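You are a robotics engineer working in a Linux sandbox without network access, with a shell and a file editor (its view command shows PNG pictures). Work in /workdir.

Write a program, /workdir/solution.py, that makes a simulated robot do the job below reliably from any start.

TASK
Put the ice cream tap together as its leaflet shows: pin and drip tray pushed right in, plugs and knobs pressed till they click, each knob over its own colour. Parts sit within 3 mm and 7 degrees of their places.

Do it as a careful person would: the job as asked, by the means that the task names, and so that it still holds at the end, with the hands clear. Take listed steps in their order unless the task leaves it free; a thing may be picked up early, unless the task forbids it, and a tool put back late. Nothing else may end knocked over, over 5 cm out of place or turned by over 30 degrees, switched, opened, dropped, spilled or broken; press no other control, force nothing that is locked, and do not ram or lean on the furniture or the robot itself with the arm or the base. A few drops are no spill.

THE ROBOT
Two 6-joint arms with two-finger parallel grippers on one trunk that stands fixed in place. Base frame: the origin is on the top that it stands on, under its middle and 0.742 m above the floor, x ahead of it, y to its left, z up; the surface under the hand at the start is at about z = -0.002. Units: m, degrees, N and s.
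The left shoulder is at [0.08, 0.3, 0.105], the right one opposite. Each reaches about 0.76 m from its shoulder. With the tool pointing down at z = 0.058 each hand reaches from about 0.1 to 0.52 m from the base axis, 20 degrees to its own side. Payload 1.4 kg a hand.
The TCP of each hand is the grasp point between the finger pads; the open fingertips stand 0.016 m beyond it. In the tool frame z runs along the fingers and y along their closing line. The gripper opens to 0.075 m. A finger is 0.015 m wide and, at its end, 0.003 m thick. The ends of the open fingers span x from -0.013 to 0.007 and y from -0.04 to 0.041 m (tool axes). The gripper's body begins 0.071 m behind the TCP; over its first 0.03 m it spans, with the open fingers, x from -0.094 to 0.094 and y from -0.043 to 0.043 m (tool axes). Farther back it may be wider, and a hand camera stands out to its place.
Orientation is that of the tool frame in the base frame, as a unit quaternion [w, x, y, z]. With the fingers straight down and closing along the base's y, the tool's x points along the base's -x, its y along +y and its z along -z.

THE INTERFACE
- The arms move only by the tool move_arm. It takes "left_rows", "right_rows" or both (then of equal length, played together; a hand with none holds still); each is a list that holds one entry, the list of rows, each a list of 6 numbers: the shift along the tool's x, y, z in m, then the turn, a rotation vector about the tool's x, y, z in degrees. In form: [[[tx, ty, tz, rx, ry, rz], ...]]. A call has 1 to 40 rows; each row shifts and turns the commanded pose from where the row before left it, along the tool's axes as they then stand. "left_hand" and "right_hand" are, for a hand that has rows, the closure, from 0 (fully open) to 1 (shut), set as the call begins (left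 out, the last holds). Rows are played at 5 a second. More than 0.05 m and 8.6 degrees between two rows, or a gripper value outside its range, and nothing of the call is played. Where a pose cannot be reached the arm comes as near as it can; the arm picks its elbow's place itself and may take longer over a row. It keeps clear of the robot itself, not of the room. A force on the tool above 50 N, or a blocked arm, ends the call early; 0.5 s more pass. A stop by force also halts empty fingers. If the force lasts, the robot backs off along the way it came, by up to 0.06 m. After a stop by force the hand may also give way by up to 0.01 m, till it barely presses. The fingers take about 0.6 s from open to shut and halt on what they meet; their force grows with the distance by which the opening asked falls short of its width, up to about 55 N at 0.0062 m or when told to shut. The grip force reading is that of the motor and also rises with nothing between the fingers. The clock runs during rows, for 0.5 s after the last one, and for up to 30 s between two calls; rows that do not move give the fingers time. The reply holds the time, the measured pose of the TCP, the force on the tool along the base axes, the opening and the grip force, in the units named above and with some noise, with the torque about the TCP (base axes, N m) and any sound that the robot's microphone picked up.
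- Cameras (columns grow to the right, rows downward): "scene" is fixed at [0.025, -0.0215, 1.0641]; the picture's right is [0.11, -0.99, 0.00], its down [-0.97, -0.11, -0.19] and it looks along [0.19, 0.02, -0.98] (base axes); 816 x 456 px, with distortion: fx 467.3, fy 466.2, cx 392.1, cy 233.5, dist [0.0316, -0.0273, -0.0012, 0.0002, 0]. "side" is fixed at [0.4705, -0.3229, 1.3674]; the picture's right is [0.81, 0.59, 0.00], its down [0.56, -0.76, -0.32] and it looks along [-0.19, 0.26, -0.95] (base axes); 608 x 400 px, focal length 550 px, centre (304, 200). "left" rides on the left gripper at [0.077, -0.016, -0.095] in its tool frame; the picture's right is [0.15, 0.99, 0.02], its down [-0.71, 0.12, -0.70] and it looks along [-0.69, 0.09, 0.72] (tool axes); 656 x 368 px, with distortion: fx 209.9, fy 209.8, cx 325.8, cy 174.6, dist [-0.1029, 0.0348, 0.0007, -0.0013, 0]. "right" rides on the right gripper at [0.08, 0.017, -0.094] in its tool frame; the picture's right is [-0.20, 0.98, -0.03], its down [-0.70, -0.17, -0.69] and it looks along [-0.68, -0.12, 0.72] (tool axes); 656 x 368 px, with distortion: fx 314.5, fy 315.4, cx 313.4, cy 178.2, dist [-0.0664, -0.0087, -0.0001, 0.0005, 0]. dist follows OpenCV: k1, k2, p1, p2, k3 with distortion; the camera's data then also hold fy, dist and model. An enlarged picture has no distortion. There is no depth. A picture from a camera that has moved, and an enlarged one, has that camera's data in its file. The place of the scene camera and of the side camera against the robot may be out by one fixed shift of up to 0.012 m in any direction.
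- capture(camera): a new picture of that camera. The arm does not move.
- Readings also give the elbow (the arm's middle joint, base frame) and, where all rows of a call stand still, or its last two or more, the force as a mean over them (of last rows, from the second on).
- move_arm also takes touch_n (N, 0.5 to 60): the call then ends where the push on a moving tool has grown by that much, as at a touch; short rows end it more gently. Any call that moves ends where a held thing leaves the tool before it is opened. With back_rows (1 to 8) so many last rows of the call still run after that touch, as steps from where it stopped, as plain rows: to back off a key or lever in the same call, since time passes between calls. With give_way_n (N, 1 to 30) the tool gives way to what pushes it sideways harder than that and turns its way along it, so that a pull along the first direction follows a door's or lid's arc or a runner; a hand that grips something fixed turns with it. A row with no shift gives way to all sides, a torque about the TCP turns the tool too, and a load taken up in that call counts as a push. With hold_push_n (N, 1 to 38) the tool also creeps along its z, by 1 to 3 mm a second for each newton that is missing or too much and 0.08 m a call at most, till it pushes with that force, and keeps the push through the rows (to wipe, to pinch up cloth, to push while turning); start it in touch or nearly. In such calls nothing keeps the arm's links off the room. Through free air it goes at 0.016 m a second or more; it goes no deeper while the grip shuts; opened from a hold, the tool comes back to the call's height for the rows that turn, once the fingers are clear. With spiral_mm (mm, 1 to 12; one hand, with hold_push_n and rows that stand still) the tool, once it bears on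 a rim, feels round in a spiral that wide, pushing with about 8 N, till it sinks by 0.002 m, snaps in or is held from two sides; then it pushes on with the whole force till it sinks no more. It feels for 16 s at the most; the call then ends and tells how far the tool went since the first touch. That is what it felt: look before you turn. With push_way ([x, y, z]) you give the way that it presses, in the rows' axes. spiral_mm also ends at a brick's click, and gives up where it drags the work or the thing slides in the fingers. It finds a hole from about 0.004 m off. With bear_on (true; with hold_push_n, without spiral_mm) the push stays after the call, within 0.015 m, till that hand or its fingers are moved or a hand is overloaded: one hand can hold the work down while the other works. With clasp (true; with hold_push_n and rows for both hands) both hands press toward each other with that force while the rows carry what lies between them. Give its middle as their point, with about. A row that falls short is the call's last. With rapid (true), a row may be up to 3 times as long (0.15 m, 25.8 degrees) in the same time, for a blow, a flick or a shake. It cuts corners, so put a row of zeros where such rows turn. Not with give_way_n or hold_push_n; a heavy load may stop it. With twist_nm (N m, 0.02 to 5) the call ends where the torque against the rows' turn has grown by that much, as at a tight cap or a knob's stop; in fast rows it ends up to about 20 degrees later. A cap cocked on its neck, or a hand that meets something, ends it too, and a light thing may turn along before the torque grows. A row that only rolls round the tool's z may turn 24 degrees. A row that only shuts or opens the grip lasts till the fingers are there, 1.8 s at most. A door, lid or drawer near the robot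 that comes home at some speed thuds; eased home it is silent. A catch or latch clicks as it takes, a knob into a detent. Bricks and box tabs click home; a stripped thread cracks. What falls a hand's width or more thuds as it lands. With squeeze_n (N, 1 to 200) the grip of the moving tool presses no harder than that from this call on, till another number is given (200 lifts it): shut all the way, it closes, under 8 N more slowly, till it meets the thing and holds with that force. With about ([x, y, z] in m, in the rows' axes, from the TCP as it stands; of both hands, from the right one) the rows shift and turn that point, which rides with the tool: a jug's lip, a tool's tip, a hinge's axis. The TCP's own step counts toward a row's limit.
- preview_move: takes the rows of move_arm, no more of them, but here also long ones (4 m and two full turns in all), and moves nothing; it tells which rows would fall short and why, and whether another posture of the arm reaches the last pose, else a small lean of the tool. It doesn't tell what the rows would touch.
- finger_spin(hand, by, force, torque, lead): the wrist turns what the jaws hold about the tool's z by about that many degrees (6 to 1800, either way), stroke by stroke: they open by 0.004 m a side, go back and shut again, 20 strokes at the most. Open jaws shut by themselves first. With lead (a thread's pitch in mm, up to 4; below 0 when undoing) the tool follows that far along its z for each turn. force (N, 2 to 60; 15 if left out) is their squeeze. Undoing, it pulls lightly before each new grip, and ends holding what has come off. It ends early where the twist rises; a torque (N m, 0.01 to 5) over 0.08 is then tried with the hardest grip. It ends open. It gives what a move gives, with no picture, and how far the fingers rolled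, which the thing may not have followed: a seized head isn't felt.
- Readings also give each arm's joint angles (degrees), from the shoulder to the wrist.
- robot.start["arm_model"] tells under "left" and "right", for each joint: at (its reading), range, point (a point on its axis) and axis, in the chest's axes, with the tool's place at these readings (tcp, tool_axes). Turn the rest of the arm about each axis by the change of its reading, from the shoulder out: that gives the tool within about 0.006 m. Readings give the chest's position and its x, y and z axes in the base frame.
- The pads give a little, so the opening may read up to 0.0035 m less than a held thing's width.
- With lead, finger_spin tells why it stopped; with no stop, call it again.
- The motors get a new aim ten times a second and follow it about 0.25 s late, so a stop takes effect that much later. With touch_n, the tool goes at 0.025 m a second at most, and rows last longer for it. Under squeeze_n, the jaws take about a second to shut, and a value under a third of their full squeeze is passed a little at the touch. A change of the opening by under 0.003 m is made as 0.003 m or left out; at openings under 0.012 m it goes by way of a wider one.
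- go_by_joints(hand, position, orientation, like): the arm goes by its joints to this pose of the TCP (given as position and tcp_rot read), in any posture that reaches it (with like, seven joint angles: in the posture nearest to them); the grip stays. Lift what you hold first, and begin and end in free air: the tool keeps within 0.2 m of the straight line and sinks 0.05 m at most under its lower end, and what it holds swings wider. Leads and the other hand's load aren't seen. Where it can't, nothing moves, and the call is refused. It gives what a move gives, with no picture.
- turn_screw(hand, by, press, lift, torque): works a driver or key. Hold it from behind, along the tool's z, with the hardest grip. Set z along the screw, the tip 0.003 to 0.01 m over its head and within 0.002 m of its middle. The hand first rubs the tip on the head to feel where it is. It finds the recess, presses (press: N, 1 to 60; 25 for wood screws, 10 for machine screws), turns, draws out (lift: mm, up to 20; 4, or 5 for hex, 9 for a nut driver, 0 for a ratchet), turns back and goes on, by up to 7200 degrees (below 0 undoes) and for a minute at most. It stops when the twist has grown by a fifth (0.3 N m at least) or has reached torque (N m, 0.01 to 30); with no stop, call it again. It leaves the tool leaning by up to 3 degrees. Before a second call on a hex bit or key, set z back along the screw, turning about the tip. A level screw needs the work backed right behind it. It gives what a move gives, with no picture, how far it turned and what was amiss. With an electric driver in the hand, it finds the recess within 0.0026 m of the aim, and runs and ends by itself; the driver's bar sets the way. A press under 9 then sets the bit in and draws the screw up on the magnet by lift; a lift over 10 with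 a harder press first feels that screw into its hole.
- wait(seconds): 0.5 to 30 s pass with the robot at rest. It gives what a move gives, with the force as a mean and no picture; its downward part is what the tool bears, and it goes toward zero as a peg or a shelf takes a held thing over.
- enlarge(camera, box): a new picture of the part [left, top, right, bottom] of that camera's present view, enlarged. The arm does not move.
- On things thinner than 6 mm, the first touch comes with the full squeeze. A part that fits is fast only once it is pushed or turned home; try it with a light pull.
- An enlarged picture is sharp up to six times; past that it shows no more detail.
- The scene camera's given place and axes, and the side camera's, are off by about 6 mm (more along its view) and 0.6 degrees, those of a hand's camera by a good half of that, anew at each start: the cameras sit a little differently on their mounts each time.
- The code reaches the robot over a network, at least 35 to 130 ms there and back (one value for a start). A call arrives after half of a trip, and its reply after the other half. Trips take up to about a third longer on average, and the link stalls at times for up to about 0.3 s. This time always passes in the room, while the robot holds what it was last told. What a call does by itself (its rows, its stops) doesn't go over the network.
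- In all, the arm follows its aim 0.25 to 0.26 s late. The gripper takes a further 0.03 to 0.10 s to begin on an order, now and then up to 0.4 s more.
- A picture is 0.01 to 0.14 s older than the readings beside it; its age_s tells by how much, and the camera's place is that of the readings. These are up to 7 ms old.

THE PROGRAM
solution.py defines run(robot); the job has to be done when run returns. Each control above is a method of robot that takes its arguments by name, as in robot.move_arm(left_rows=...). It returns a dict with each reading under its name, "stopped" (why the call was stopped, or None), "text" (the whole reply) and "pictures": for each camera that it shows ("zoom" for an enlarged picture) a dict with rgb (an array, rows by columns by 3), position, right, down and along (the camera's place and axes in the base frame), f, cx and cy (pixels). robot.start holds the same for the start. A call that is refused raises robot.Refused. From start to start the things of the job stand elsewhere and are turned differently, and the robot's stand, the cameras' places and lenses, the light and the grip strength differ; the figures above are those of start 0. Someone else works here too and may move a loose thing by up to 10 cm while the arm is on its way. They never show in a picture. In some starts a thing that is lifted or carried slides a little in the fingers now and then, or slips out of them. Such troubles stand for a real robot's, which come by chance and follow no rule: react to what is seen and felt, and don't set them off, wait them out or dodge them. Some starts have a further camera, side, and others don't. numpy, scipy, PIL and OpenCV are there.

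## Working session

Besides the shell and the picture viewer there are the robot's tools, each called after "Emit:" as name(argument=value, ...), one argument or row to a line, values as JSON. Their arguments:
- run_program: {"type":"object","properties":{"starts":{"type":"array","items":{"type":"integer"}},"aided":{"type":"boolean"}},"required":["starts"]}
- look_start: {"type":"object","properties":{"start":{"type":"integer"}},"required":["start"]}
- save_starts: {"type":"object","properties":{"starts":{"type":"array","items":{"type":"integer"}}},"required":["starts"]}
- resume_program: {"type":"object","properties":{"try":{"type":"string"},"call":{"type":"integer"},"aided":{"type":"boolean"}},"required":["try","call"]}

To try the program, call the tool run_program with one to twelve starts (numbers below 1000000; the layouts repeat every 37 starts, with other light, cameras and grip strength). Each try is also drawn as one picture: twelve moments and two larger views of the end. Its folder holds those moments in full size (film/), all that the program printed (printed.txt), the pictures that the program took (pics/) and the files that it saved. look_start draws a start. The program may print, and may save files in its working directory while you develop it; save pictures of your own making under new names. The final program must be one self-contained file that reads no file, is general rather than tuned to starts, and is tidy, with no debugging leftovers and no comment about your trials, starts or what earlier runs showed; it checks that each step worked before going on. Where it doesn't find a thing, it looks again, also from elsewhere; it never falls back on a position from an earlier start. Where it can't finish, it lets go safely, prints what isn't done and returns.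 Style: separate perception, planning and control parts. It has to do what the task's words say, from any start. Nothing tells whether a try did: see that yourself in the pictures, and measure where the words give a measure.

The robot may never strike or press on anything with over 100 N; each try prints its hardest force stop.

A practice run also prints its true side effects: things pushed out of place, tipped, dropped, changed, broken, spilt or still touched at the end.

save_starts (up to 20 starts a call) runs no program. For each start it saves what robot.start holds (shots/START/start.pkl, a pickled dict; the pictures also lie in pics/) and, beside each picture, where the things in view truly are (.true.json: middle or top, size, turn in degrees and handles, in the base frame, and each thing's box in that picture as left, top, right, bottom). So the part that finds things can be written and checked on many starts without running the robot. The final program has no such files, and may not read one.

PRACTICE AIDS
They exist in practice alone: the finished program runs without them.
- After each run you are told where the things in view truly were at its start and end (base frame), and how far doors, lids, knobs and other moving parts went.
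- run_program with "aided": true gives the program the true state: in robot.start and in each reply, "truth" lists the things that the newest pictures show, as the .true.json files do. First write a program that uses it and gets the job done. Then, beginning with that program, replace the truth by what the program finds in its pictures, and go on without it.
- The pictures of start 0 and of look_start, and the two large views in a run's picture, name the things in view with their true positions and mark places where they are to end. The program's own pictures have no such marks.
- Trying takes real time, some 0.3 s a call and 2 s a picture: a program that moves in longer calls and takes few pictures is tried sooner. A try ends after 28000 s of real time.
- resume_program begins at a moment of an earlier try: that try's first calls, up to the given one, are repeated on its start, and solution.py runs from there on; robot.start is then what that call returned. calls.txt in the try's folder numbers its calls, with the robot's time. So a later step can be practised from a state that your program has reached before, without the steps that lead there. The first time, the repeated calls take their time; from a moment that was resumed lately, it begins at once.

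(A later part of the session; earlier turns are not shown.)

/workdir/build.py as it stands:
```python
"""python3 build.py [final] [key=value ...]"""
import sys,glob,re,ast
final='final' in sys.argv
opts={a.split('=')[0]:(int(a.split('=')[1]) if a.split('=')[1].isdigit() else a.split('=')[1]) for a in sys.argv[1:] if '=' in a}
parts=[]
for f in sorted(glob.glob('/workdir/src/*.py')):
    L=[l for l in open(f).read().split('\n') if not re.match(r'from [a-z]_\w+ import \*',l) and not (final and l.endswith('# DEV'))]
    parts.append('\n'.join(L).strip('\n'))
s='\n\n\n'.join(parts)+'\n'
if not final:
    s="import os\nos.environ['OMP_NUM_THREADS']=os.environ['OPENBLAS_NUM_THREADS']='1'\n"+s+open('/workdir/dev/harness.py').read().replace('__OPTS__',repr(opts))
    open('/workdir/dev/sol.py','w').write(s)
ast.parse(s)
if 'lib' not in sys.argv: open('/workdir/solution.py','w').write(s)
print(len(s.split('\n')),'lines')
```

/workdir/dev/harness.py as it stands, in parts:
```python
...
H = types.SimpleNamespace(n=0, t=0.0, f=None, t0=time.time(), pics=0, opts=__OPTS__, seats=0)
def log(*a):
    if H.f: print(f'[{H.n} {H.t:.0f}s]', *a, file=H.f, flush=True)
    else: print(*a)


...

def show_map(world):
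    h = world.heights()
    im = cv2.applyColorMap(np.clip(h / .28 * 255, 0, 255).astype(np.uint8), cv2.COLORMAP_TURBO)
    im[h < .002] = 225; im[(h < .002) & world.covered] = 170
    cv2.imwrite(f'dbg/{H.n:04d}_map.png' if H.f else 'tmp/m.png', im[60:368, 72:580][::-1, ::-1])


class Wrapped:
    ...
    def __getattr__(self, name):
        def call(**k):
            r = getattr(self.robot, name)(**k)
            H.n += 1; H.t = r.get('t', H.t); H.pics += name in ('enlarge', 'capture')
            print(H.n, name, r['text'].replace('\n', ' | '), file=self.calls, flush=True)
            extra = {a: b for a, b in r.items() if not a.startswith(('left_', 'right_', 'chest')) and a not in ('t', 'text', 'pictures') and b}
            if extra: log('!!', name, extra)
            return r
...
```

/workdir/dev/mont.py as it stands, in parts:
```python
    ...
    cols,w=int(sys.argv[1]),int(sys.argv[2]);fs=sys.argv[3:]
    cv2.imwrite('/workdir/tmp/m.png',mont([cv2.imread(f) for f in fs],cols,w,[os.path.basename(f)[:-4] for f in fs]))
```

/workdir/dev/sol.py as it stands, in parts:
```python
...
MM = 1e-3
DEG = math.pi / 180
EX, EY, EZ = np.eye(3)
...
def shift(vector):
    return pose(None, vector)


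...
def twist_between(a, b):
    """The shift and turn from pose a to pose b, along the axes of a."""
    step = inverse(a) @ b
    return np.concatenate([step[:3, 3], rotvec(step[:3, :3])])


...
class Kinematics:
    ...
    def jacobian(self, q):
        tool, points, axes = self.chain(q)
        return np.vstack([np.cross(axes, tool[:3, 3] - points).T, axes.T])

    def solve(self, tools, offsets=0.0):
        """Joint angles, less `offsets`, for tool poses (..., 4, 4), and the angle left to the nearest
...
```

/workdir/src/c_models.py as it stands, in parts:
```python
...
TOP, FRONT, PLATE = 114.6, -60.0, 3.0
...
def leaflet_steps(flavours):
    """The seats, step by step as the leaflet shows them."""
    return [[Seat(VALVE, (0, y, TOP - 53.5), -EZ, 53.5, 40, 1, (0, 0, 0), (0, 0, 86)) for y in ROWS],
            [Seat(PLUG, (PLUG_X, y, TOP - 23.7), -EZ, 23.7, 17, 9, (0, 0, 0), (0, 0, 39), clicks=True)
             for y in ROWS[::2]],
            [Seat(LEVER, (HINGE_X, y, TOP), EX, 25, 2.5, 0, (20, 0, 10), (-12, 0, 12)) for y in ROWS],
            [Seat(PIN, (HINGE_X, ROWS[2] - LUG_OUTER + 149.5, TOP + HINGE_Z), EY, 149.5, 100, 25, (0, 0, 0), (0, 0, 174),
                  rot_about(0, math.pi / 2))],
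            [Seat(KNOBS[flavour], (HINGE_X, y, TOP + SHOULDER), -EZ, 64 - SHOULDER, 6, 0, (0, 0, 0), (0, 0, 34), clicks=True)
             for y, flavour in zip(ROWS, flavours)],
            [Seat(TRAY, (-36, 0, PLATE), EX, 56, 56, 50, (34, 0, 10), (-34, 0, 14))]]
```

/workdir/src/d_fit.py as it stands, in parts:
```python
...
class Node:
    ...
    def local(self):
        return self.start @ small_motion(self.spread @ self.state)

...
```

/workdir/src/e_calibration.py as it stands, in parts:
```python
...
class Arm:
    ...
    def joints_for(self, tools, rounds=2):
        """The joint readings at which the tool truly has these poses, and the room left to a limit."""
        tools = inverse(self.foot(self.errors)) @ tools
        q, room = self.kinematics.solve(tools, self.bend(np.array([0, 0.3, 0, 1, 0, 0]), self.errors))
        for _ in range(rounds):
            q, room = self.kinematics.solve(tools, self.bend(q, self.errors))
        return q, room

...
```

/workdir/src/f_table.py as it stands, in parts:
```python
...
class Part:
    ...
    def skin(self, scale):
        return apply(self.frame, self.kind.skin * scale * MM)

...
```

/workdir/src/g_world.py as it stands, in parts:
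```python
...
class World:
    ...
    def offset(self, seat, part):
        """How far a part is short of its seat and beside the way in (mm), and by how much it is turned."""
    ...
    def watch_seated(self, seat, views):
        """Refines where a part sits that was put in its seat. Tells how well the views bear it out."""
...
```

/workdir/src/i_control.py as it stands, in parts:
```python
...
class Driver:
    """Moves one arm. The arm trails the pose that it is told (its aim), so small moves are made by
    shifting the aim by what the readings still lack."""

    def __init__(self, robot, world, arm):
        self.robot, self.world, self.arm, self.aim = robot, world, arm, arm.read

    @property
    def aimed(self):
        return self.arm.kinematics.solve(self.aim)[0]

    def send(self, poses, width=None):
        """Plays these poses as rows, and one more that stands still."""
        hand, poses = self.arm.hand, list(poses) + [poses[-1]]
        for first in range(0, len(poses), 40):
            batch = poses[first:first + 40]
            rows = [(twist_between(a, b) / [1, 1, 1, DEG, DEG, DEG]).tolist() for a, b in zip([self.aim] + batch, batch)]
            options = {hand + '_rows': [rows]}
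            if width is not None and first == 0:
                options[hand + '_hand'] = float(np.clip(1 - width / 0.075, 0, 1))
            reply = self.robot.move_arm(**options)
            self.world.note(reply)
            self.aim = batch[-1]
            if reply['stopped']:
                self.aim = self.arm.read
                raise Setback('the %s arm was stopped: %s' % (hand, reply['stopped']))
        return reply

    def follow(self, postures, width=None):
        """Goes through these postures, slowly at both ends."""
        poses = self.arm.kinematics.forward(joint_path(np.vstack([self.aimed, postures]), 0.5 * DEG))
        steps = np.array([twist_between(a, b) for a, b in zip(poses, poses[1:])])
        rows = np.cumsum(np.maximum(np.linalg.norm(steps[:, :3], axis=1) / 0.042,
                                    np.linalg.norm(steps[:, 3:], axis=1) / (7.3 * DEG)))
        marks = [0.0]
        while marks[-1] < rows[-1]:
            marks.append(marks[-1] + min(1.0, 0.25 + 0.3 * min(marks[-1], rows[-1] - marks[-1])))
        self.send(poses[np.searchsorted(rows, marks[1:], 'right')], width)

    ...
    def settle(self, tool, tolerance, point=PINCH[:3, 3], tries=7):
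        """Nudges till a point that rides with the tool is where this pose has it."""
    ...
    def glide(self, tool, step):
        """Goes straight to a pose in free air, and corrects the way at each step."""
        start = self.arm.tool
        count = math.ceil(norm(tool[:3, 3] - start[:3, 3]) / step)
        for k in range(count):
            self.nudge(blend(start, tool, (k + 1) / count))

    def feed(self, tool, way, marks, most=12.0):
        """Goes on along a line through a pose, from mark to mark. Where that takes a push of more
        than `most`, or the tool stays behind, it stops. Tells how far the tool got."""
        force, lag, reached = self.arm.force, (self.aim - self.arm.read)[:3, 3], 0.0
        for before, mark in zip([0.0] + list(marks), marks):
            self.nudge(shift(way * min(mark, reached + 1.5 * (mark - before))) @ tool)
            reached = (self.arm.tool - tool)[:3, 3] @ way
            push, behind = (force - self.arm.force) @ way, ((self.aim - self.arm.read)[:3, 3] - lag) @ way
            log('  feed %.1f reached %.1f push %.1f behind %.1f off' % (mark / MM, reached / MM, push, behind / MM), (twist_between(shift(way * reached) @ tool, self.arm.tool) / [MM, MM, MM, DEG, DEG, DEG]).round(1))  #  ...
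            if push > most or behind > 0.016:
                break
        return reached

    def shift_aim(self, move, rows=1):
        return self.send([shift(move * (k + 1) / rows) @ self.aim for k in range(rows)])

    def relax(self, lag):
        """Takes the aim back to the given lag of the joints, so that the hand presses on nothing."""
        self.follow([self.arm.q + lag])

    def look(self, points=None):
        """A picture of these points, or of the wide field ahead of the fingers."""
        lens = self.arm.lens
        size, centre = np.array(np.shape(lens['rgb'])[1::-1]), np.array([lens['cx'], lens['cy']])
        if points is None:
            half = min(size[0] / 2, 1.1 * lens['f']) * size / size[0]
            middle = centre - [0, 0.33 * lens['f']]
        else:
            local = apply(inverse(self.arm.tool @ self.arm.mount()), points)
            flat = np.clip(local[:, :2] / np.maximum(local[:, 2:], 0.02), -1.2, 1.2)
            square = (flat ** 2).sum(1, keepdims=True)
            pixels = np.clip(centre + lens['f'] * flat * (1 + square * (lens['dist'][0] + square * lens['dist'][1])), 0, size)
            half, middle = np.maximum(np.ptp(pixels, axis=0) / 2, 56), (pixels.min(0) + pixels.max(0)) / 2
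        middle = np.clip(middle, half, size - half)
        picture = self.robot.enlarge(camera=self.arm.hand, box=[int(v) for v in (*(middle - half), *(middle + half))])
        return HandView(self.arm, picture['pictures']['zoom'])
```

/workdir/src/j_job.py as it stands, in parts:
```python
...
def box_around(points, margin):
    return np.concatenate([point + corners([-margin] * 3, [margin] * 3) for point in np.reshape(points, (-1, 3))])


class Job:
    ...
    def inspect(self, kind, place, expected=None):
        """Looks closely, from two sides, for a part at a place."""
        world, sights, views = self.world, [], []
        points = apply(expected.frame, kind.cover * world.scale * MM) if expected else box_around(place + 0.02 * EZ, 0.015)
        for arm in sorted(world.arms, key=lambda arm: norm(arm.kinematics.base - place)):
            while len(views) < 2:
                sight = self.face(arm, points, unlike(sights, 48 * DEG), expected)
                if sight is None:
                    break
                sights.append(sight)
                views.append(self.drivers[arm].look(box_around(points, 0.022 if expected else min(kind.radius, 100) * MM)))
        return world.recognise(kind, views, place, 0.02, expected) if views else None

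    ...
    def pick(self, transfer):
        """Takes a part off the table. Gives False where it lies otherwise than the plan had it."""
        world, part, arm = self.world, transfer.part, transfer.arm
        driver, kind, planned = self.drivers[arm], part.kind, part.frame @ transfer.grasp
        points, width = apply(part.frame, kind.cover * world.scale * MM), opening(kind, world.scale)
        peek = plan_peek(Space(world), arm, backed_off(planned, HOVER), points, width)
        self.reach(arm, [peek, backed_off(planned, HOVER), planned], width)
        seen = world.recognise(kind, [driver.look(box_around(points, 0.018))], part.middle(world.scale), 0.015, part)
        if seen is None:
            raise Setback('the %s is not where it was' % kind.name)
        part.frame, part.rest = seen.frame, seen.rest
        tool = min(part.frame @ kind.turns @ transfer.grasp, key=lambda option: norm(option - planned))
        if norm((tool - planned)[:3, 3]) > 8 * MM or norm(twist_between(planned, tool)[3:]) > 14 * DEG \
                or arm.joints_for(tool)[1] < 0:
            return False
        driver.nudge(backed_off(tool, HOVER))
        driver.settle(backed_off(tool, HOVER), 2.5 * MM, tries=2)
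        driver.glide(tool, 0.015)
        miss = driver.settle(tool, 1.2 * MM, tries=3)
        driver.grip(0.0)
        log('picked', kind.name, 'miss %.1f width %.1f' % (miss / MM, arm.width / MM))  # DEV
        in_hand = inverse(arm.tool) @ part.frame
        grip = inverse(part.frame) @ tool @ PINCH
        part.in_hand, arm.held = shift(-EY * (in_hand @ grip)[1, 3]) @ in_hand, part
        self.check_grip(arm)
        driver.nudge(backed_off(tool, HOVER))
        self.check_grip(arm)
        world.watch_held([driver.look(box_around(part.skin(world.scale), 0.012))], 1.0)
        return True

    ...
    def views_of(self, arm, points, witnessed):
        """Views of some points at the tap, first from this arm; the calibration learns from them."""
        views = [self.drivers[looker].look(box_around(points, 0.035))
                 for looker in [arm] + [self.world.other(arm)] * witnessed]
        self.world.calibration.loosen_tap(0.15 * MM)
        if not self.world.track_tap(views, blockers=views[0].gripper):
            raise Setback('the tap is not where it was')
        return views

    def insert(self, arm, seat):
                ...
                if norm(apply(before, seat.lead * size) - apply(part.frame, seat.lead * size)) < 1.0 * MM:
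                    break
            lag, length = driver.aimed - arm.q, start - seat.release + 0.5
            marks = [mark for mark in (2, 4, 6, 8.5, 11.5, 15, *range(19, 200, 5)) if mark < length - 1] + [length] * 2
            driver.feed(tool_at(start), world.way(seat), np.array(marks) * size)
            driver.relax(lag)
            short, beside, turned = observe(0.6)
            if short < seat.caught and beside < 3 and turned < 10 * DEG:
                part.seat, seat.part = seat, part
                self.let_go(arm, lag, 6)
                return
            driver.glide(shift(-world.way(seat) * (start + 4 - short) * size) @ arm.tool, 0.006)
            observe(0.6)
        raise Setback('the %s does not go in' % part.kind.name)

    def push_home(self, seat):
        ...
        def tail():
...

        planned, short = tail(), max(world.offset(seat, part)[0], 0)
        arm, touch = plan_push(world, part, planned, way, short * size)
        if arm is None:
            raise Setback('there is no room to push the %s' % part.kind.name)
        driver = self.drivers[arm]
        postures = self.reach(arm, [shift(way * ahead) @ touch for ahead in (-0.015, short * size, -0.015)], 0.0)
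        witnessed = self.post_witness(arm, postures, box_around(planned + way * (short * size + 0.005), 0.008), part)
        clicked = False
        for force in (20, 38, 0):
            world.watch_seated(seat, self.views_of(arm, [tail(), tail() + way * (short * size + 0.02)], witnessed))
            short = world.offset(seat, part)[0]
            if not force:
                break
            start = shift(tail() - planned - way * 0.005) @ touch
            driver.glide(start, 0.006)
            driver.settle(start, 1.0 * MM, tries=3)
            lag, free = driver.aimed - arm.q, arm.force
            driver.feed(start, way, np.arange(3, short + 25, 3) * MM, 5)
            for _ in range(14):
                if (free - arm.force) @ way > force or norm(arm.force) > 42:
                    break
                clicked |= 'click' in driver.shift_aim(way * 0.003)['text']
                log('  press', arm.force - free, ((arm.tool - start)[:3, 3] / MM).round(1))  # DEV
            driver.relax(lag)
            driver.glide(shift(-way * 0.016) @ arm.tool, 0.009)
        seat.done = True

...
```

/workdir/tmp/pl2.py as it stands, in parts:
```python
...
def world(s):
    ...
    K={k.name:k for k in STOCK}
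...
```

```bash
cd /workdir && grep -v 'travel' runs/009_start0/dbg/log.txt | cut -c1-230 | tail -n +14; ls runs/009_start0/dbg | tr '\n' ' '; du -sh runs/009_start0
```

```text
[23 46s] !! move_arm {"left joints allow a turn about the tool's z of": [130.0, -130.0]}
[24 51s] !! move_arm {"right joints allow a turn about the tool's z of": [230.0, -20.0]}
[26 53s] !! move_arm {"right joints allow a turn about the tool's z of": [230.0, -20.0]}
[28 56s] !! move_arm {"right joints allow a turn about the tool's z of": [230.0, -20.0]}
[30 59s] !! move_arm {"right joints allow a turn about the tool's z of": [230.0, -20.0]}
[32 66s] !! move_arm {"right joints allow a turn about the tool's z of": [20.0, -50.0]}
[34 69s] !! move_arm {"right joints allow a turn about the tool's z of": [20.0, -50.0]}
[36 72s] !! move_arm {"right joints allow a turn about the tool's z of": [20.0, -40.0]}
[38 74s] !! move_arm {"right joints allow a turn about the tool's z of": [20.0, -50.0]}
[40 77s] !! move_arm {"right joints allow a turn about the tool's z of": [20.0, -50.0]}
[42 82s] !! move_arm {"right joints allow a turn about the tool's z of": [130.0, -130.0]}
[42 82s]   tap left 0.81 313 [ 209.9 -262.6  -48.     2.5    4.8  -13. ]
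[42 82s]   tap left 0.78 342 [  82.  -335.8 -117.6    1.8    5.2  -13.2]
[42 82s]   tap left 0.61 469 [-326.7  154.5  157.8   -2.3    7.9  -12. ]
[43 91s] !! move_arm {"left joints allow a turn about the tool's z of": [20.0, -220.0]}
[45 96s] !! move_arm {"left joints allow a turn about the tool's z of": [130.0, -110.0]}
[47 101s] !! move_arm {"left joints allow a turn about the tool's z of": [60.0, -10.0]}
[49 105s] !! move_arm {"left joints allow a turn about the tool's z of": [130.0, -130.0]}
[50 112s] !! move_arm {"right joints allow a turn about the tool's z of": [80.0, -10.0]}
[52 120s] !! move_arm {"right joints allow a turn about the tool's z of": [40.0, -200.0]}
[54 124s] !! move_arm {"right joints allow a turn about the tool's z of": [130.0, -110.0]}
[56 129s] !! move_arm {"right joints allow a turn about the tool's z of": [130.0, -130.0]}
[56 129s]   tap left 0.79 255 [-0.5 -4.1  2.  -0.6 -0.3 -0.2]
[56 129s]   tap left 0.76 440 [-1.   0.   2.7  0.2  0.6  0.2]
[56 129s]   tap right 0.72 274 [10.   7.8 -1.2 -0.2 -1.7  1.7]
[56 129s]   tap left 0.81 309 [ 1.2  0.6 -0.2  0.2 -0.1  0.2]
[56 129s]   tap left 0.78 342 [ 1.3  0.1 -1.2 -0.1  0.   0. ]
[56 129s]   tap left 0.82 121 [-0.7  0.4 -1.5  0.5  0.1 -0.1]
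[56 129s]   tap left 0.74 469 [-0.6  1.2 -1.1  0.4  0.2  0. ]
[56 129s]   tap left 0.69 120 [-0.7 -2.4 -1.6 -0.6  0.3  0.1]
[56 129s]   tap right 0.78 274 [-0.7 -2.6 -2.4  0.4 -0.  -0.1]
[56 129s]   tap right 0.33 548 [ 3.8  1.5 -2.1  0.4 -0.3 -0.2]
[56 129s]   tap right 0.79 239 [-0.   1.4  0.3  0.1 -0.5  0.1]
[56 129s]   tap right 0.77 320 [ 1.9 -0.3  1.9 -0.2 -0.6 -0.1]
[56 129s]   tap left 0.79 254 [-0.2 -0.7  0.1 -0.3  0.   0.1]
[56 129s]   tap left 0.75 473 [ 0.3  1.5 -0.8  0.3 -0.1 -0.1]
[56 129s]   tap left 0.76 440 [-0.2  0.   0.2  0.   0.1 -0. ]
[56 129s]   tap right 0.72 274 [ 0.1  0.   0.   0.  -0.  -0. ]
[56 129s]   tap right 0.79 451 [ 0.8  0.3 -0.3  0.  -0.2  0.2]
[56 129s]   tap right 0.75 422 [-0.5 -0.8  0.1  0.3 -0.3  0.4]
[56 129s] cal [ 0.393  0.016 -0.004  0.18   0.988] [-0.4  0.6 -0.  -0.7 -0.   0.8 -0.  -0.1  0.  -0.1  0.4  0.2  0.   0.1 -0.3  0.2  0.7  0.4 -0.2 -0.3 -0.1  0.  -1.6 -0.2 -0.5 -0.7 -0.9  0.1  0.1  0.7] [-0.5 -0.1 -0.1 -0.2  0.2 -
[56 129s] stock [('drip ', 0.51), ('valve', 0.75), ('valve', 0.73), ('valve', 0.73), ('plug', 0.81), ('plug', 0.81), ('vanil', 0.72), ('berry', 0.75), ('cocoa', 0.82), ('pin', 0.62), ('lever', 0.6), ('lever', 0.58), ('lever', 0.57
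[56 129s] CHECKPOINT real 96 cpu 25 pics 24
[56 129s] transfer valve [  0.  -55.   61.1] right 0.9 lean 30 False
[57 154s] !! move_arm {"right joints allow a turn about the tool's z of": [160.0, -80.0]}
[58 154s] recognise valve 0.73 0 [ 0.334 -0.135  0.039] (0.73, array([-1.3,  1.4,  0.2, -0.1, -0. ,  0.4]))
[59 156s] !! move_arm {"right joints allow a turn about the tool's z of": [160.0, -90.0]}
[60 157s] !! move_arm {"right joints allow a turn about the tool's z of": [160.0, -90.0]}
[61 158s] !! move_arm {"right joints allow a turn about the tool's z of": [160.0, -90.0]}
[62 159s] !! move_arm {"right joints allow a turn about the tool's z of": [160.0, -90.0]}
[63 160s] !! move_arm {"right joints allow a turn about the tool's z of": [160.0, -90.0]}
[64 162s] !! move_arm {"right joints allow a turn about the tool's z of": [160.0, -90.0]}
[65 164s] !! move_arm {"right joints allow a turn about the tool's z of": [160.0, -90.0]}
[65 164s] picked valve miss 1.1 width 24.5
[66 165s] !! move_arm {"right joints allow a turn about the tool's z of": [160.0, -90.0]}
[67 165s] held 0.57 104 [-0.3  0.1  0.2 -0.2 -0.1  0.1]
[68 170s] !! move_arm {"right joints allow a turn about the tool's z of": [90.0, -150.0]}
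[69 177s] !! move_arm {"left joints allow a turn about the tool's z of": [0.0, -70.0]}
[71 177s]   tap right 0.85 114 [ 0.4 -0.3 -0.7 -0.2 -0.1 -0.1]
[71 177s]   tap left 0.79 288 [ 0.   0.4  1.7 -0.2 -0.   0.1]
[71 177s] held 0.49 145 [-0.5 -0.1  0.6  0.1  0.5 -0. ]
[71 177s] offset [57.992  3.029  2.54 ]
[72 179s] !! move_arm {"right joints allow a turn about the tool's z of": [90.0, -150.0]}
[73 180s] !! move_arm {"right joints allow a turn about the tool's z of": [90.0, -150.0]}
[74 181s] !! move_arm {"right joints allow a turn about the tool's z of": [90.0, -150.0]}
[74 181s] settled 0.3
[76 181s]   tap right 0.85 120 [ 0.4 -0.4 -0.2 -0.1 -0.1 -0.1]
[76 181s]   tap left 0.79 286 [-0.3 -0.   0.4  0.   0.   0. ]
[76 181s] held 0.5 144 [ 0.1  0.  -0.2 -0.   0.  -0. ]
[76 181s] offset [57.07   0.177  0.442]
[77 183s] !! move_arm {"right joints allow a turn about the tool's z of": [90.0, -150.0]}
[77 183s]   feed 2.0 reached -0.3 push -2.7 behind 2.3 off [ 0.5 -0.2 -0.3  0.1 -0.4  0. ]
[78 184s] !! move_arm {"right joints allow a turn about the tool's z of": [90.0, -150.0]}
[78 184s]   feed 4.0 reached -0.0 push -1.3 behind 4.9 off [ 0.4 -0.5 -0.3 -0.2 -0.2 -0. ]
[79 185s] !! move_arm {"right joints allow a turn about the tool's z of": [90.0, -150.0]}
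[79 185s]   feed 5.9 reached 0.5 push -0.7 behind 7.4 off [ 0.5 -0.1 -0.3 -0.2 -0.2 -0.1]
[80 186s] !! move_arm {"right joints allow a turn about the tool's z of": [90.0, -50.0]}
[80 186s]   feed 8.4 reached 3.8 push -1.0 behind 7.8 off [-0.5  0.8  0.3 -0.2 -0.2 -0. ]
[81 187s] !! move_arm {"right joints allow a turn about the tool's z of": [90.0, -50.0]}
[81 187s]   feed 11.4 reached 6.6 push 0.4 behind 9.4 off [-0.9 -0.7  0.5  0.2  0.1  0. ]
[82 188s] !! move_arm {"right joints allow a turn about the tool's z of": [90.0, -40.0]}
[82 188s]   feed 14.8 reached 17.2 push -0.3 behind 4.0 off [-0.5  0.2  0.3  0.5  0.6 -0.2]
[83 190s] !! move_arm {"right joints allow a turn about the tool's z of": [90.0, -50.0]}
[83 190s]   feed 18.8 reached 24.3 push -0.2 behind -1.4 off [-0.4  0.1  0.2  0.4  0.6 -0.2]
[84 191s] !! move_arm {"right joints allow a turn about the tool's z of": [90.0, -150.0]}
[84 191s]   feed 23.7 reached 22.4 push 0.3 behind -0.2 off [-0.1 -0.6  0.1  0.  -0.2  0.2]
[85 192s] !! move_arm {"right joints allow a turn about the tool's z of": [90.0, -150.0]}
[85 192s]   feed 28.6 reached 28.8 push 1.3 behind -0.3 off [-0.2  0.   0.1  0.   0.1 -0.1]
[86 193s] !! move_arm {"right joints allow a turn about the tool's z of": [90.0, -150.0]}
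[86 193s]   feed 33.6 reached 32.8 push 0.1 behind 0.5 off [ 0.3 -0.2 -0.2 -0.  -0.2  0.1]
[87 194s] !! move_arm {"right joints allow a turn about the tool's z of": [90.0, -150.0]}
[87 194s]   feed 38.5 reached 37.9 push 0.1 behind 1.1 off [-0.  -0.4  0.  -0.  -0.2  0.1]
[88 195s] !! move_arm {"right joints allow a turn about the tool's z of": [90.0, -150.0]}
[88 195s]   feed 43.5 reached 42.7 push 1.1 behind 1.9 off [ 0.   0.1 -0.  -0.1 -0.1 -0.1]
[89 196s] !! move_arm {"right joints allow a turn about the tool's z of": [90.0, -150.0]}
[89 196s]   feed 48.4 reached 48.7 push 0.2 behind 1.6 off [ 0.   0.1 -0.   0.1 -0.1 -0.1]
[90 197s] !! move_arm {"right joints allow a turn about the tool's z of": [90.0, -150.0]}
[90 197s]   feed 53.3 reached 54.1 push 0.4 behind 0.9 off [-0.2 -0.4  0.1  0.2  0.1  0. ]
[91 198s] !! move_arm {"right joints allow a turn about the tool's z of": [90.0, -150.0]}
[91 198s]   feed 55.3 reached 54.5 push 0.4 behind 1.7 off [-0.1 -0.3  0.1  0.1  0.1  0. ]
[92 199s] !! move_arm {"right joints allow a turn about the tool's z of": [90.0, -150.0]}
[92 199s]   feed 55.3 reached 54.5 push 1.4 behind 1.7 off [-0.1 -0.3  0.1  0.1  0.1  0. ]
[93 200s] !! move_arm {"right joints allow a turn about the tool's z of": [90.0, -150.0]}
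[95 200s]   tap right 0.76 268 [-0.6  0.7  0.7 -0.  -0.3 -0. ]
[95 200s]   tap left 0.76 319 [-0.4 -0.1  0.2 -0.   0.1  0. ]
[95 200s] held 0.39 52 [ 0.3  0.3 -0.2 -0.1 -0.  -0. ]
[95 200s] offset [1.013 0.748 0.072]
[96 203s] !! move_arm {"right joints allow a turn about the tool's z of": [90.0, -150.0]}
[97 205s] !! move_arm {"right joints allow a turn about the tool's z of": [90.0, -150.0]}
[98 206s] !! move_arm {"right joints allow a turn about the tool's z of": [90.0, -150.0]}
[99 207s] !! move_arm {"right joints allow a turn about the tool's z of": [90.0, -150.0]}
[100 208s] !! move_arm {"right joints allow a turn about the tool's z of": [90.0, -150.0]}
[100 208s] CHECKPOINT real 163 cpu 30 pics 32
[101 211s] !! move_arm {"right joints allow a turn about the tool's z of": [90.0, -150.0]}
[102 214s] !! move_arm {"right joints allow a turn about the tool's z of": [130.0, -110.0]}
[103 216s] !! move_arm {"left joints allow a turn about the tool's z of": [0.0, -40.0]}
[105 216s]   tap right 0.78 356 [-0.2 -0.1  0.1  0.1 -0.1  0.1]
[105 216s]   tap left 0.75 311 [-0.7 -0.3  0.1 -0.   0.1 -0. ]
[105 216s] seated 0.7 77 [1.488 0.593 0.182]
[106 217s] !! move_arm {"right joints allow a turn about the tool's z of": [130.0, -110.0]}
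[107 218s] !! move_arm {"right joints allow a turn about the tool's z of": [130.0, -110.0]}
[108 219s] !! move_arm {"right joints allow a turn about the tool's z of": [130.0, -110.0]}
[109 220s] !! move_arm {"right joints allow a turn about the tool's z of": [130.0, -110.0]}
[110 221s] !! move_arm {"right joints allow a turn about the tool's z of": [130.0, -110.0]}
[111 222s] !! move_arm {"right joints allow a turn about the tool's z of": [130.0, -110.0]}
[111 222s]   feed 3.0 reached -3.7 push 3.4 behind 6.7 off [-0.4 -0.3  0.2 -0.  -0.8 -0.2]
[112 224s] !! move_arm {"right joints allow a turn about the tool's z of": [130.0, -110.0]}
[112 224s]   feed 6.0 reached -1.3 push 3.0 behind 8.7 off [ 0.5 -0.2 -0.2  0.1 -0.4  0. ]
[113 225s] !! move_arm {"right joints allow a turn about the tool's z of": [130.0, -110.0]}
[113 225s]   feed 9.0 reached 3.7 push -1.0 behind 8.2 off [ 0.7  0.2 -0.3  0.1 -0.1 -0.1]
[114 226s] !! move_arm {"right joints allow a turn about the tool's z of": [130.0, -110.0]}
[114 226s]   feed 12.0 reached 4.2 push 3.3 behind 12.2 off [-0.2  0.4  0.1  0.2 -0.  -0. ]
[115 227s] !! move_arm {"right joints allow a turn about the tool's z of": [130.0, -110.0]}
[115 227s]   feed 15.0 reached 4.5 push 5.1 behind 16.4 off [-0.1 -0.1  0.   0.2 -0.3 -0. ]
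[116 228s] !! move_arm {"right joints allow a turn about the tool's z of": [130.0, -110.0]}
[116 228s]   press [1.7 2.2 8.8] [-0.  -0.3 -4.3]
[117 229s] !! move_arm {"right joints allow a turn about the tool's z of": [130.0, -110.0]}
[117 229s]   press [ 2.6  1.6 10.6] [-0.1 -0.1 -4.4]
[118 230s] !! move_arm {"right joints allow a turn about the tool's z of": [130.0, -110.0]}
[118 230s]   press [ 1.4  1.5 10.4] [-0.1 -0.2 -4.6]
[119 231s] !! move_arm {"right joints allow a turn about the tool's z of": [130.0, -110.0]}
[119 231s]   press [ 0.9  0.6 11.8] [-0.2 -0.5 -4.8]
[120 232s] !! move_arm {"right joints allow a turn about the tool's z of": [130.0, -110.0]}
[120 232s]   press [ 0.7  0.2 11.8] [-0.2 -0.7 -5.2]
[121 233s] !! move_arm {"right joints allow a turn about the tool's z of": [130.0, -110.0]}
[121 233s]   press [ 0.5  1.  13.7] [-0.2 -0.7 -5.4]
[122 234s] !! move_arm {"right joints allow a turn about the tool's z of": [130.0, -110.0]}
[122 234s]   press [ 0.   0.5 14.8] [-0.3 -0.7 -5.6]
[123 235s] !! move_arm {"right joints allow a turn about the tool's z of": [130.0, -110.0]}
[123 235s]   press [ 0.8 -0.1 14.6] [-0.3 -0.7 -5.7]
[124 236s] !! move_arm {"right joints allow a turn about the tool's z of": [130.0, -110.0]}
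[124 236s]   press [ 0.1 -1.6 15.8] [-0.2 -0.6 -5.9]
[125 237s] !! move_arm {"right joints allow a turn about the tool's z of": [130.0, -110.0]}
[125 237s]   press [-1.   0.7 16.4] [-0.2 -0.7 -6.1]
[126 238s] !! move_arm {"right joints allow a turn about the tool's z of": [130.0, -110.0]}
[126 238s]   press [-2.3 -1.4 17.1] [-0.2 -0.7 -6.2]
[127 240s] !! move_arm {"right joints allow a turn about the tool's z of": [130.0, -110.0]}
[127 240s]   press [-2.5 -1.6 18.2] [-0.4 -0.6 -6.4]
[128 241s] !! move_arm {"right joints allow a turn about the tool's z of": [130.0, -110.0]}
[128 241s]   press [-2.5 -2.4 18.6] [-0.4 -0.7 -6.7]
[129 242s] !! move_arm {"right joints allow a turn about the tool's z of": [130.0, -110.0]}
[129 242s]   press [-2.7 -1.1 19.3] [-0.5 -0.7 -6.9]
[130 243s] !! move_arm {"right joints allow a turn about the tool's z of": [130.0, -110.0]}
[131 244s] !! move_arm {"right joints allow a turn about the tool's z of": [130.0, -110.0]}
[132 246s] !! move_arm {"right joints allow a turn about the tool's z of": [130.0, -110.0]}
[134 246s]   tap right 0.77 324 [ 0.6 -0.1  0.1  0.  -0.  -0.1]
[134 246s]   tap left 0.75 311 [-0.5 -0.2  0.  -0.   0.1  0. ]
[134 246s] seated 0.69 81 [1.511 0.368 0.186]
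[135 247s] !! move_arm {"right joints allow a turn about the tool's z of": [130.0, -110.0]}
[136 248s] !! move_arm {"right joints allow a turn about the tool's z of": [130.0, -110.0]}
[137 250s] !! move_arm {"right joints allow a turn about the tool's z of": [130.0, -110.0]}
[138 251s] !! move_arm {"right joints allow a turn about the tool's z of": [130.0, -110.0]}
[139 252s] !! move_arm {"right joints allow a turn about the tool's z of": [130.0, -110.0]}
[140 253s] !! move_arm {"right joints allow a turn about the tool's z of": [130.0, -110.0]}
[140 253s]   feed 3.0 reached -0.5 push 2.6 behind 3.5 off [-0.9  0.2  0.4  0.2 -0.1 -0.2]
[141 254s] !! move_arm {"right joints allow a turn about the tool's z of": [130.0, -110.0]}
[141 254s]   feed 6.0 reached 3.8 push 5.2 behind 3.7 off [-0.6 -0.4  0.3  0.1  0.1 -0.1]
[142 255s] !! move_arm {"right joints allow a turn about the tool's z of": [130.0, -110.0]}
[142 255s]   press [5.1 3.9 6.1] [ 0.6  0.3 -4. ]
[143 256s] !! move_arm {"right joints allow a turn about the tool's z of": [130.0, -110.0]}
[143 256s]   press [3.7 3.8 9.1] [ 0.7  0.  -4.2]
[144 257s] !! move_arm {"right joints allow a turn about the tool's z of": [130.0, -110.0]}
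[144 257s]   press [2.  1.6 7.8] [ 0.7 -0.1 -4.7]
[145 258s] !! move_arm {"right joints allow a turn about the tool's z of": [130.0, -110.0]}
[145 258s]   press [3.3 3.1 9.9] [ 0.6 -0.  -4.8]
[146 259s] !! move_arm {"right joints allow a turn about the tool's z of": [130.0, -110.0]}
[146 259s]   press [ 3.4  3.1 10.6] [ 0.5 -0.1 -4.9]
[147 260s] !! move_arm {"right joints allow a turn about the tool's z of": [130.0, -110.0]}
[147 260s]   press [ 2.1  2.1 11. ] [ 0.2  0.1 -5.1]
[148 261s] !! move_arm {"right joints allow a turn about the tool's z of": [130.0, -110.0]}
[148 261s]   press [ 2.4  1.3 12.1] [ 0.3 -0.2 -5.2]
[149 262s] !! move_arm {"right joints allow a turn about the tool's z of": [130.0, -110.0]}
[149 262s]   press [ 3.3  0.3 13.4] [ 0.3 -0.2 -5.4]
[150 263s] !! move_arm {"right joints allow a turn about the tool's z of": [130.0, -110.0]}
[150 263s]   press [ 1.1  1.7 13.2] [ 0.3 -0.3 -5.6]
[151 264s] !! move_arm {"right joints allow a turn about the tool's z of": [130.0, -110.0]}
[151 264s]   press [ 1.7  1.5 14.1] [ 0.2 -0.3 -5.7]
[152 266s] !! move_arm {"right joints allow a turn about the tool's z of": [130.0, -110.0]}
[152 266s]   press [ 2.2 -0.3 15.6] [ 0.1 -0.1 -5.9]
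[153 267s] !! move_arm {"right joints allow a turn about the tool's z of": [130.0, -110.0]}
[153 267s]   press [ 0.5  0.5 16.9] [-0.  -0.1 -6.1]
[154 268s] !! move_arm {"right joints allow a turn about the tool's z of": [130.0, -110.0]}
[154 268s]   press [-0.1 -0.5 16.3] [-0.  -0.3 -6.1]
[155 269s] !! move_arm {"right joints allow a turn about the tool's z of": [130.0, -110.0]}
[155 269s]   press [-0.2 -0.5 18.2] [-0.  -0.2 -6.4]
[156 270s] !! move_arm {"right joints allow a turn about the tool's z of": [130.0, -110.0]}
[157 271s] !! move_arm {"right joints allow a turn about the tool's z of": [130.0, -110.0]}
[158 273s] !! move_arm {"right joints allow a turn about the tool's z of": [130.0, -110.0]}
[160 273s]   tap right 0.78 342 [ 0.7 -0.2 -0.   0.   0.1 -0. ]
[160 273s]   tap left 0.75 311 [-0.4 -0.1  0.  -0.   0.1  0. ]
[160 273s] seated 0.73 80 [1.495 0.255 0.277]
[160 273s] CHECKPOINT real 214 cpu 33 pics 38
[160 273s] END real 214 cpu 33 pics 38
0056_ck.pkl 0056_map.png 0056_survey.pkl 0058_rec.jpg 0058_recognise.pkl 0067_held.jpg 0067_watch_held.pkl 0071_held.jpg 0071_watch_held.pkl 0076_held.jpg 0076_watch_held.pkl 0095_held.jpg 0095_watch_held.pkl 0100_ck.pkl 0105_seated.jpg 0105_watch_seated.pkl 0134_seated.jpg 0134_watch_seated.pkl 0160_ck.pkl 0160_seated.jpg 0160_watch_seated.pkl calls.txt log.txt 109M	runs/009_start0
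```

```bash
cd /workdir && sed -i "s/startswith(('left_', 'right_', 'chest'))/startswith(('left', 'right', 'chest'))/" dev/harness.py; grep -E '^129 ' runs/009_start0/dbg/calls.txt; for n in 76 77 78 79 80 81 82 83 84 113 115 122 129 130; do grep -E "^$n " runs/009_start0/dbg/calls.txt | grep -oE "^[0-9]+|right_(position|force|joint angles): [^|]*" | tr '\n' ' '; echo; done; grep travel runs/009_start0/dbg/log.txt | tail -5
```

```text
129 move_arm t: 241.7 | left_position: [0.4245, 0.1201, 0.2587] | left_tcp_rot: [0.308, 0.882, 0.353, -0.05] | left_force: [-3.1, 1.3, -1.8] | left_torque: [0.05, -0.05, 0.02] | left_width: 0.0749 | left_finger_force: 0.0 | left_joint angles: [19.5, 12.1, 0.0, 65.3, 81.1, 59.8, -110.9] | left_elbow: [0.1311, 0.2751, 0.3629] | right_position: [0.3957, -0.0351, 0.1587] | right_tcp_rot: [0.229, -0.392, 0.885, 0.106] | right_force: [-3.8, -2.2, 17.7] | right_torque: [-0.13, 0.08, -0.01] | right_width: 0.0 | right_finger_force: 42.2 | right_joint angles: [37.0, 17.7, 0.0, 78.4, 55.2, 84.3, -9.3] | right_elbow: [0.14, -0.24, 0.357] | right joints allow a turn about the tool's z of: [130.0, -110.0] | chest position: [-0.0001, 0.0, 0.105] | chest axes: [[1.0, 0.0, 0.0002], [0.0, 1.0, 0.0], [-0.0002, 0.0, 1.0]]
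76 
77 right_position: [0.3906, -0.0351, 0.1967]  right_force: [-0.8, -2.2, -1.8]  right_joint angles: [41.8, 19.3, 0.0, 67.3, 66.5, 105.5, 30.4]  
78 right_position: [0.3907, -0.0353, 0.1964]  right_force: [-0.6, 0.5, -0.4]  right_joint angles: [41.6, 19.4, 0.0, 67.3, 66.5, 105.1, 30.1]  
79 right_position: [0.3906, -0.035, 0.1959]  right_force: [-1.3, -0.2, 0.2]  right_joint angles: [41.7, 19.5, 0.0, 67.3, 66.5, 105.1, 30.2]  
80 right_position: [0.3915, -0.0338, 0.1926]  right_force: [0.3, -0.1, -0.1]  right_joint angles: [41.7, 19.5, 0.0, 68.1, 65.6, 105.1, 30.2]  
81 right_position: [0.3923, -0.0352, 0.1898]  right_force: [0.8, 0.7, 1.3]  right_joint angles: [41.6, 19.6, 0.0, 68.5, 65.5, 105.3, 30.3]  
82 right_position: [0.3916, -0.0343, 0.1792]  right_force: [0.8, 1.4, 0.6]  right_joint angles: [41.8, 19.6, 0.0, 70.8, 63.8, 105.4, 30.4]  
83 right_position: [0.3915, -0.0343, 0.1722]  right_force: [1.5, 2.0, 0.7]  right_joint angles: [41.8, 19.2, 0.0, 73.0, 62.0, 105.3, 30.3]  
84 right_position: [0.3914, -0.0351, 0.174]  right_force: [2.2, 3.0, 1.2]  right_joint angles: [41.6, 18.2, 0.0, 74.1, 61.0, 105.2, 30.3]  
113 right_position: [0.3953, -0.0351, 0.1619]  right_force: [-3.8, -2.9, -2.6]  right_joint angles: [37.1, 22.6, 0.0, 69.7, 63.5, 84.3, -9.5]  
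115 right_position: [0.3961, -0.0346, 0.1611]  right_force: [0.6, 0.3, 3.5]  right_joint angles: [37.0, 22.3, 0.0, 70.3, 62.8, 84.3, -9.4]  
122 right_position: [0.3958, -0.0352, 0.16]  right_force: [-1.1, -0.6, 13.2]  right_joint angles: [37.0, 19.8, 0.0, 74.7, 58.7, 84.3, -9.4]  
129 right_position: [0.3957, -0.0351, 0.1587]  right_force: [-3.8, -2.2, 17.7]  right_joint angles: [37.0, 17.7, 0.0, 78.4, 55.2, 84.3, -9.3]  
130 right_position: [0.3953, -0.0354, 0.1619]  right_force: [2.8, 1.1, 2.0]  right_joint angles: [37.0, 17.3, 0.0, 78.4, 55.2, 84.3, -9.3]  
[57 154s] travel right 2 [ 26.  -2.  18.  59.  12. -33.] lack [ 0.5  0.3  0.7 -0.6  0.3 -0.2]
[68 170s] travel right 11 [ 41.  22. -29.  71. -15.  30.] lack [ 0.5 -1.7  0.7 -0.9 -0.6  0.6]
[69 177s] travel left 2 [-19.  11. -20.  78. -31. 111.] lack [-0.3  0.3 -0.2 -0.1 -0.5  0. ]
[102 214s] travel right 3 [ 37.  24. -25.  67.   6. -10.] lack [-0.2 -0.3  0.9 -0.7  0.6 -0.1]
[103 216s] travel left 2 [-19.  12. -25.  81. -31. 111.] lack [-0.   0.2 -0.1  0.2 -0.7  0.1]
```

```bash
cd /workdir && cat > dev/m.py <<'EOF'
import sys,cv2,numpy as np,os
# m.py height maxwidth files
h,W=int(sys.argv[1]),int(sys.argv[2]);rows=[[]];x=0
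if os.path.exists('/workdir/tmp/m.png'): os.remove('/workdir/tmp/m.png')
for f in sys.argv[3:]:
    im=cv2.imread(f);s=min(h/im.shape[0],W/im.shape[1]);im=cv2.resize(im,(int(im.shape[1]*s),int(im.shape[0]*s)),interpolation=cv2.INTER_AREA);im=np.pad(im,((0,h-im.shape[0]),(0,0),(0,0)))
    n=(f.split('start')[1].split('/')[0]+':' if 'start' in f else '')+os.path.basename(f)[:-4]
    cv2.putText(im,n,(3,14),0,0.45,(0,0,0),3);cv2.putText(im,n,(3,14),0,0.45,(0,255,255),1)
    if x+im.shape[1]>W: rows.append([]);x=0
    rows[-1].append(im);x+=im.shape[1]
rows=[np.hstack(r) for r in rows];w=max(r.shape[1] for r in rows)
cv2.imwrite('/workdir/tmp/m.png',np.vstack([np.pad(r,((0,0),(0,w-r.shape[1]),(0,0))) for r in rows]))
EOF
cd runs/009_start0/dbg; python3 /workdir/dev/m.py 230 1300 0058_rec.jpg 0067_held.jpg 0076_held.jpg 0095_held.jpg 0134_seated.jpg
```

```text
(no output)
```

View /workdir/tmp/m.png

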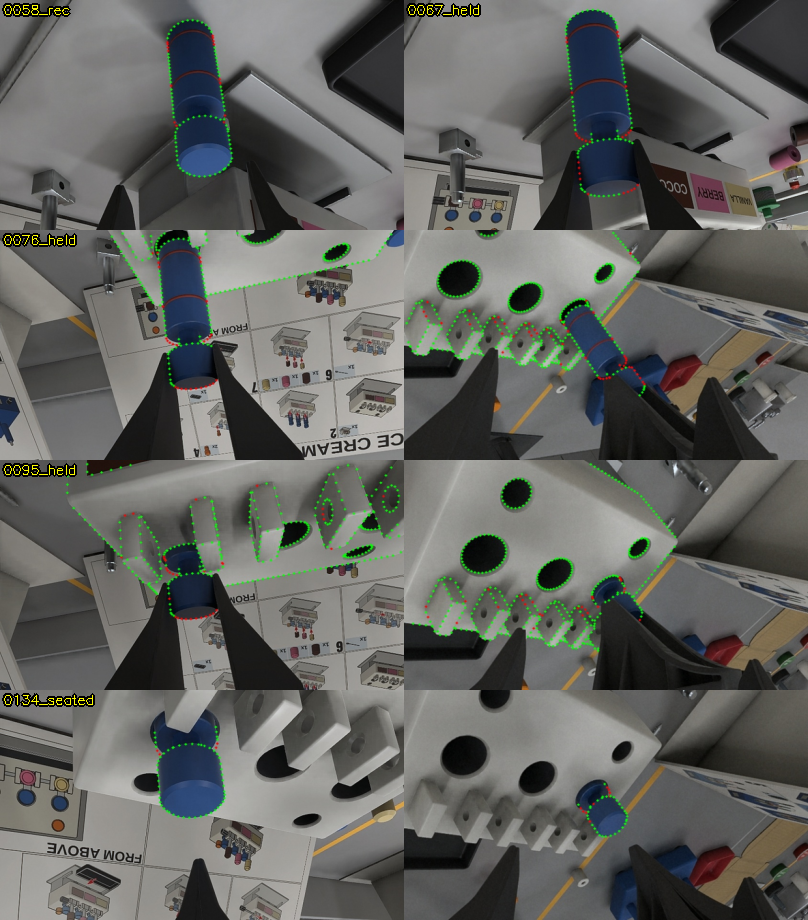

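```bash
cd /workdir && python3 - <<'EOF'
import re
p='src/c_models.py';s=open(p).read()
s=s.replace("(0, y, TOP - 53.5), -EZ, 53.5, 40, 1,","(0, y, TOP - 52), -EZ, 52, 40, 0,")
open(p,'w').write(s)
p='src/i_control.py';s=open(p).read()
s=s.replace('''    def shift_aim(self, move, rows=1):
        return self.send([shift(move * (k + 1) / rows) @ self.aim for k in range(rows)])
''','''    def bear(self, posture, force):
        """Aims beyond a posture by as much as makes the motors push with that force."""
        kinematics = self.arm.kinematics
        torques = kinematics.jacobian(self.arm.q).T @ np.append(force, np.cross(0.016 * self.arm.read[:3, 2], force))
        return self.follow([np.clip(posture + torques / self.STIFFNESS, kinematics.low, kinematics.high)])
''')
s=s.replace('''still lack."""
''','''still lack."""

    STIFFNESS = np.array([80.0, 80, 80, 10, 10, 10])
''')
s=s.replace("        self.send(poses[np.searchsorted","        return self.send(poses[np.searchsorted")
s=s.replace("            self.aim = batch[-1]\n","            self.aim = batch[-1]\n            trace_joints(self, batch)  # DEV\n")
s=s.replace("def look(self, points=None):","def look(self, points=None, margin=0.0):").replace('"""A picture of these points, or','"""A picture of these points and a margin round them, or')
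s=s.replace('''            flat = np.clip(local[:, :2]''','''            local = np.vstack([local + side * margin * (EX + EY) for side in (-1, 1)])
            flat = np.clip(local[:, :2]''')
s=s.replace("behind > 0.016","behind > 0.02")
open(p,'w').write(s)
p='src/j_job.py';s=open(p).read()
s=s.replace("look(box_around(points, 0.022 if expected else min(kind.radius, 100) * MM))","look(points, 0.022 if expected else min(kind.radius, 100) * MM)")
s=s.replace("driver.look(box_around(points, 0.018))","driver.look(points, 0.02)")
s=s.replace("driver.look(box_around(part.skin(world.scale), 0.012))","driver.look(part.skin(world.scale), 0.012)")
s=s.replace("look(box_around(points, 0.035))","look(points, 0.04)")
a=s.index("        for force in (20, 38, 0):");b=s.index("        seat.done = True")
s=s[:a]+'''        for force in (36, 0):
            world.watch_seated(seat, self.views_of(arm, [tail(), tail() + way * (short * size + 0.02)], witnessed))
            short = world.offset(seat, part)[0]
            if not force:
                break
            start = shift(tail() - planned - way * 0.005) @ touch
            driver.glide(start, 0.006)
            driver.settle(start, 1.0 * MM, tries=3)
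            lag, free = driver.aimed - arm.q, arm.force
            driver.feed(start, way, np.arange(3, short + 25, 3) * MM, 5)
            for push in np.arange(6, force + 1, 5):
                reached = (arm.tool - start)[:3, 3] @ way
                clicked |= 'click' in driver.bear(arm.joints_for(shift(way * reached) @ start)[0] + lag, way * push)['text']
                log('  press', push, arm.force - free, ((arm.tool - start)[:3, 3] / MM).round(1), (twist_between(start, arm.tool)[3:] / DEG).round(1))  # DEV
                if clicked or (push > 12 and not seat.clicks):
                    break
            driver.relax(lag)
            driver.glide(shift(-way * 0.016) @ arm.tool, 0.009)
'''+s[b:]
s=s.replace('''                part.seat, seat.part = seat, part
''','''                part.seat, seat.part, seat.done = seat, part, short < 1.2 and not seat.clicks
''')
open(p,'w').write(s)
p='dev/harness.py';s=open(p).read()
s=s.replace("def show_map(","""def trace_joints(d, batch):
    if H.f:
        before = d.arm.kinematics.solve(batch[max(len(batch) - 3, 0)])[0]
        with open('dbg/joints.txt', 'a') as f: print(H.n, int(d.arm.hand == 'right'), *(np.r_[d.aimed, d.arm.q, before] / DEG).round(3), *d.arm.force, file=f)


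def show_map(""")
open(p,'w').write(s)
EOF
python3 build.py
```

```text
2434 lines
```

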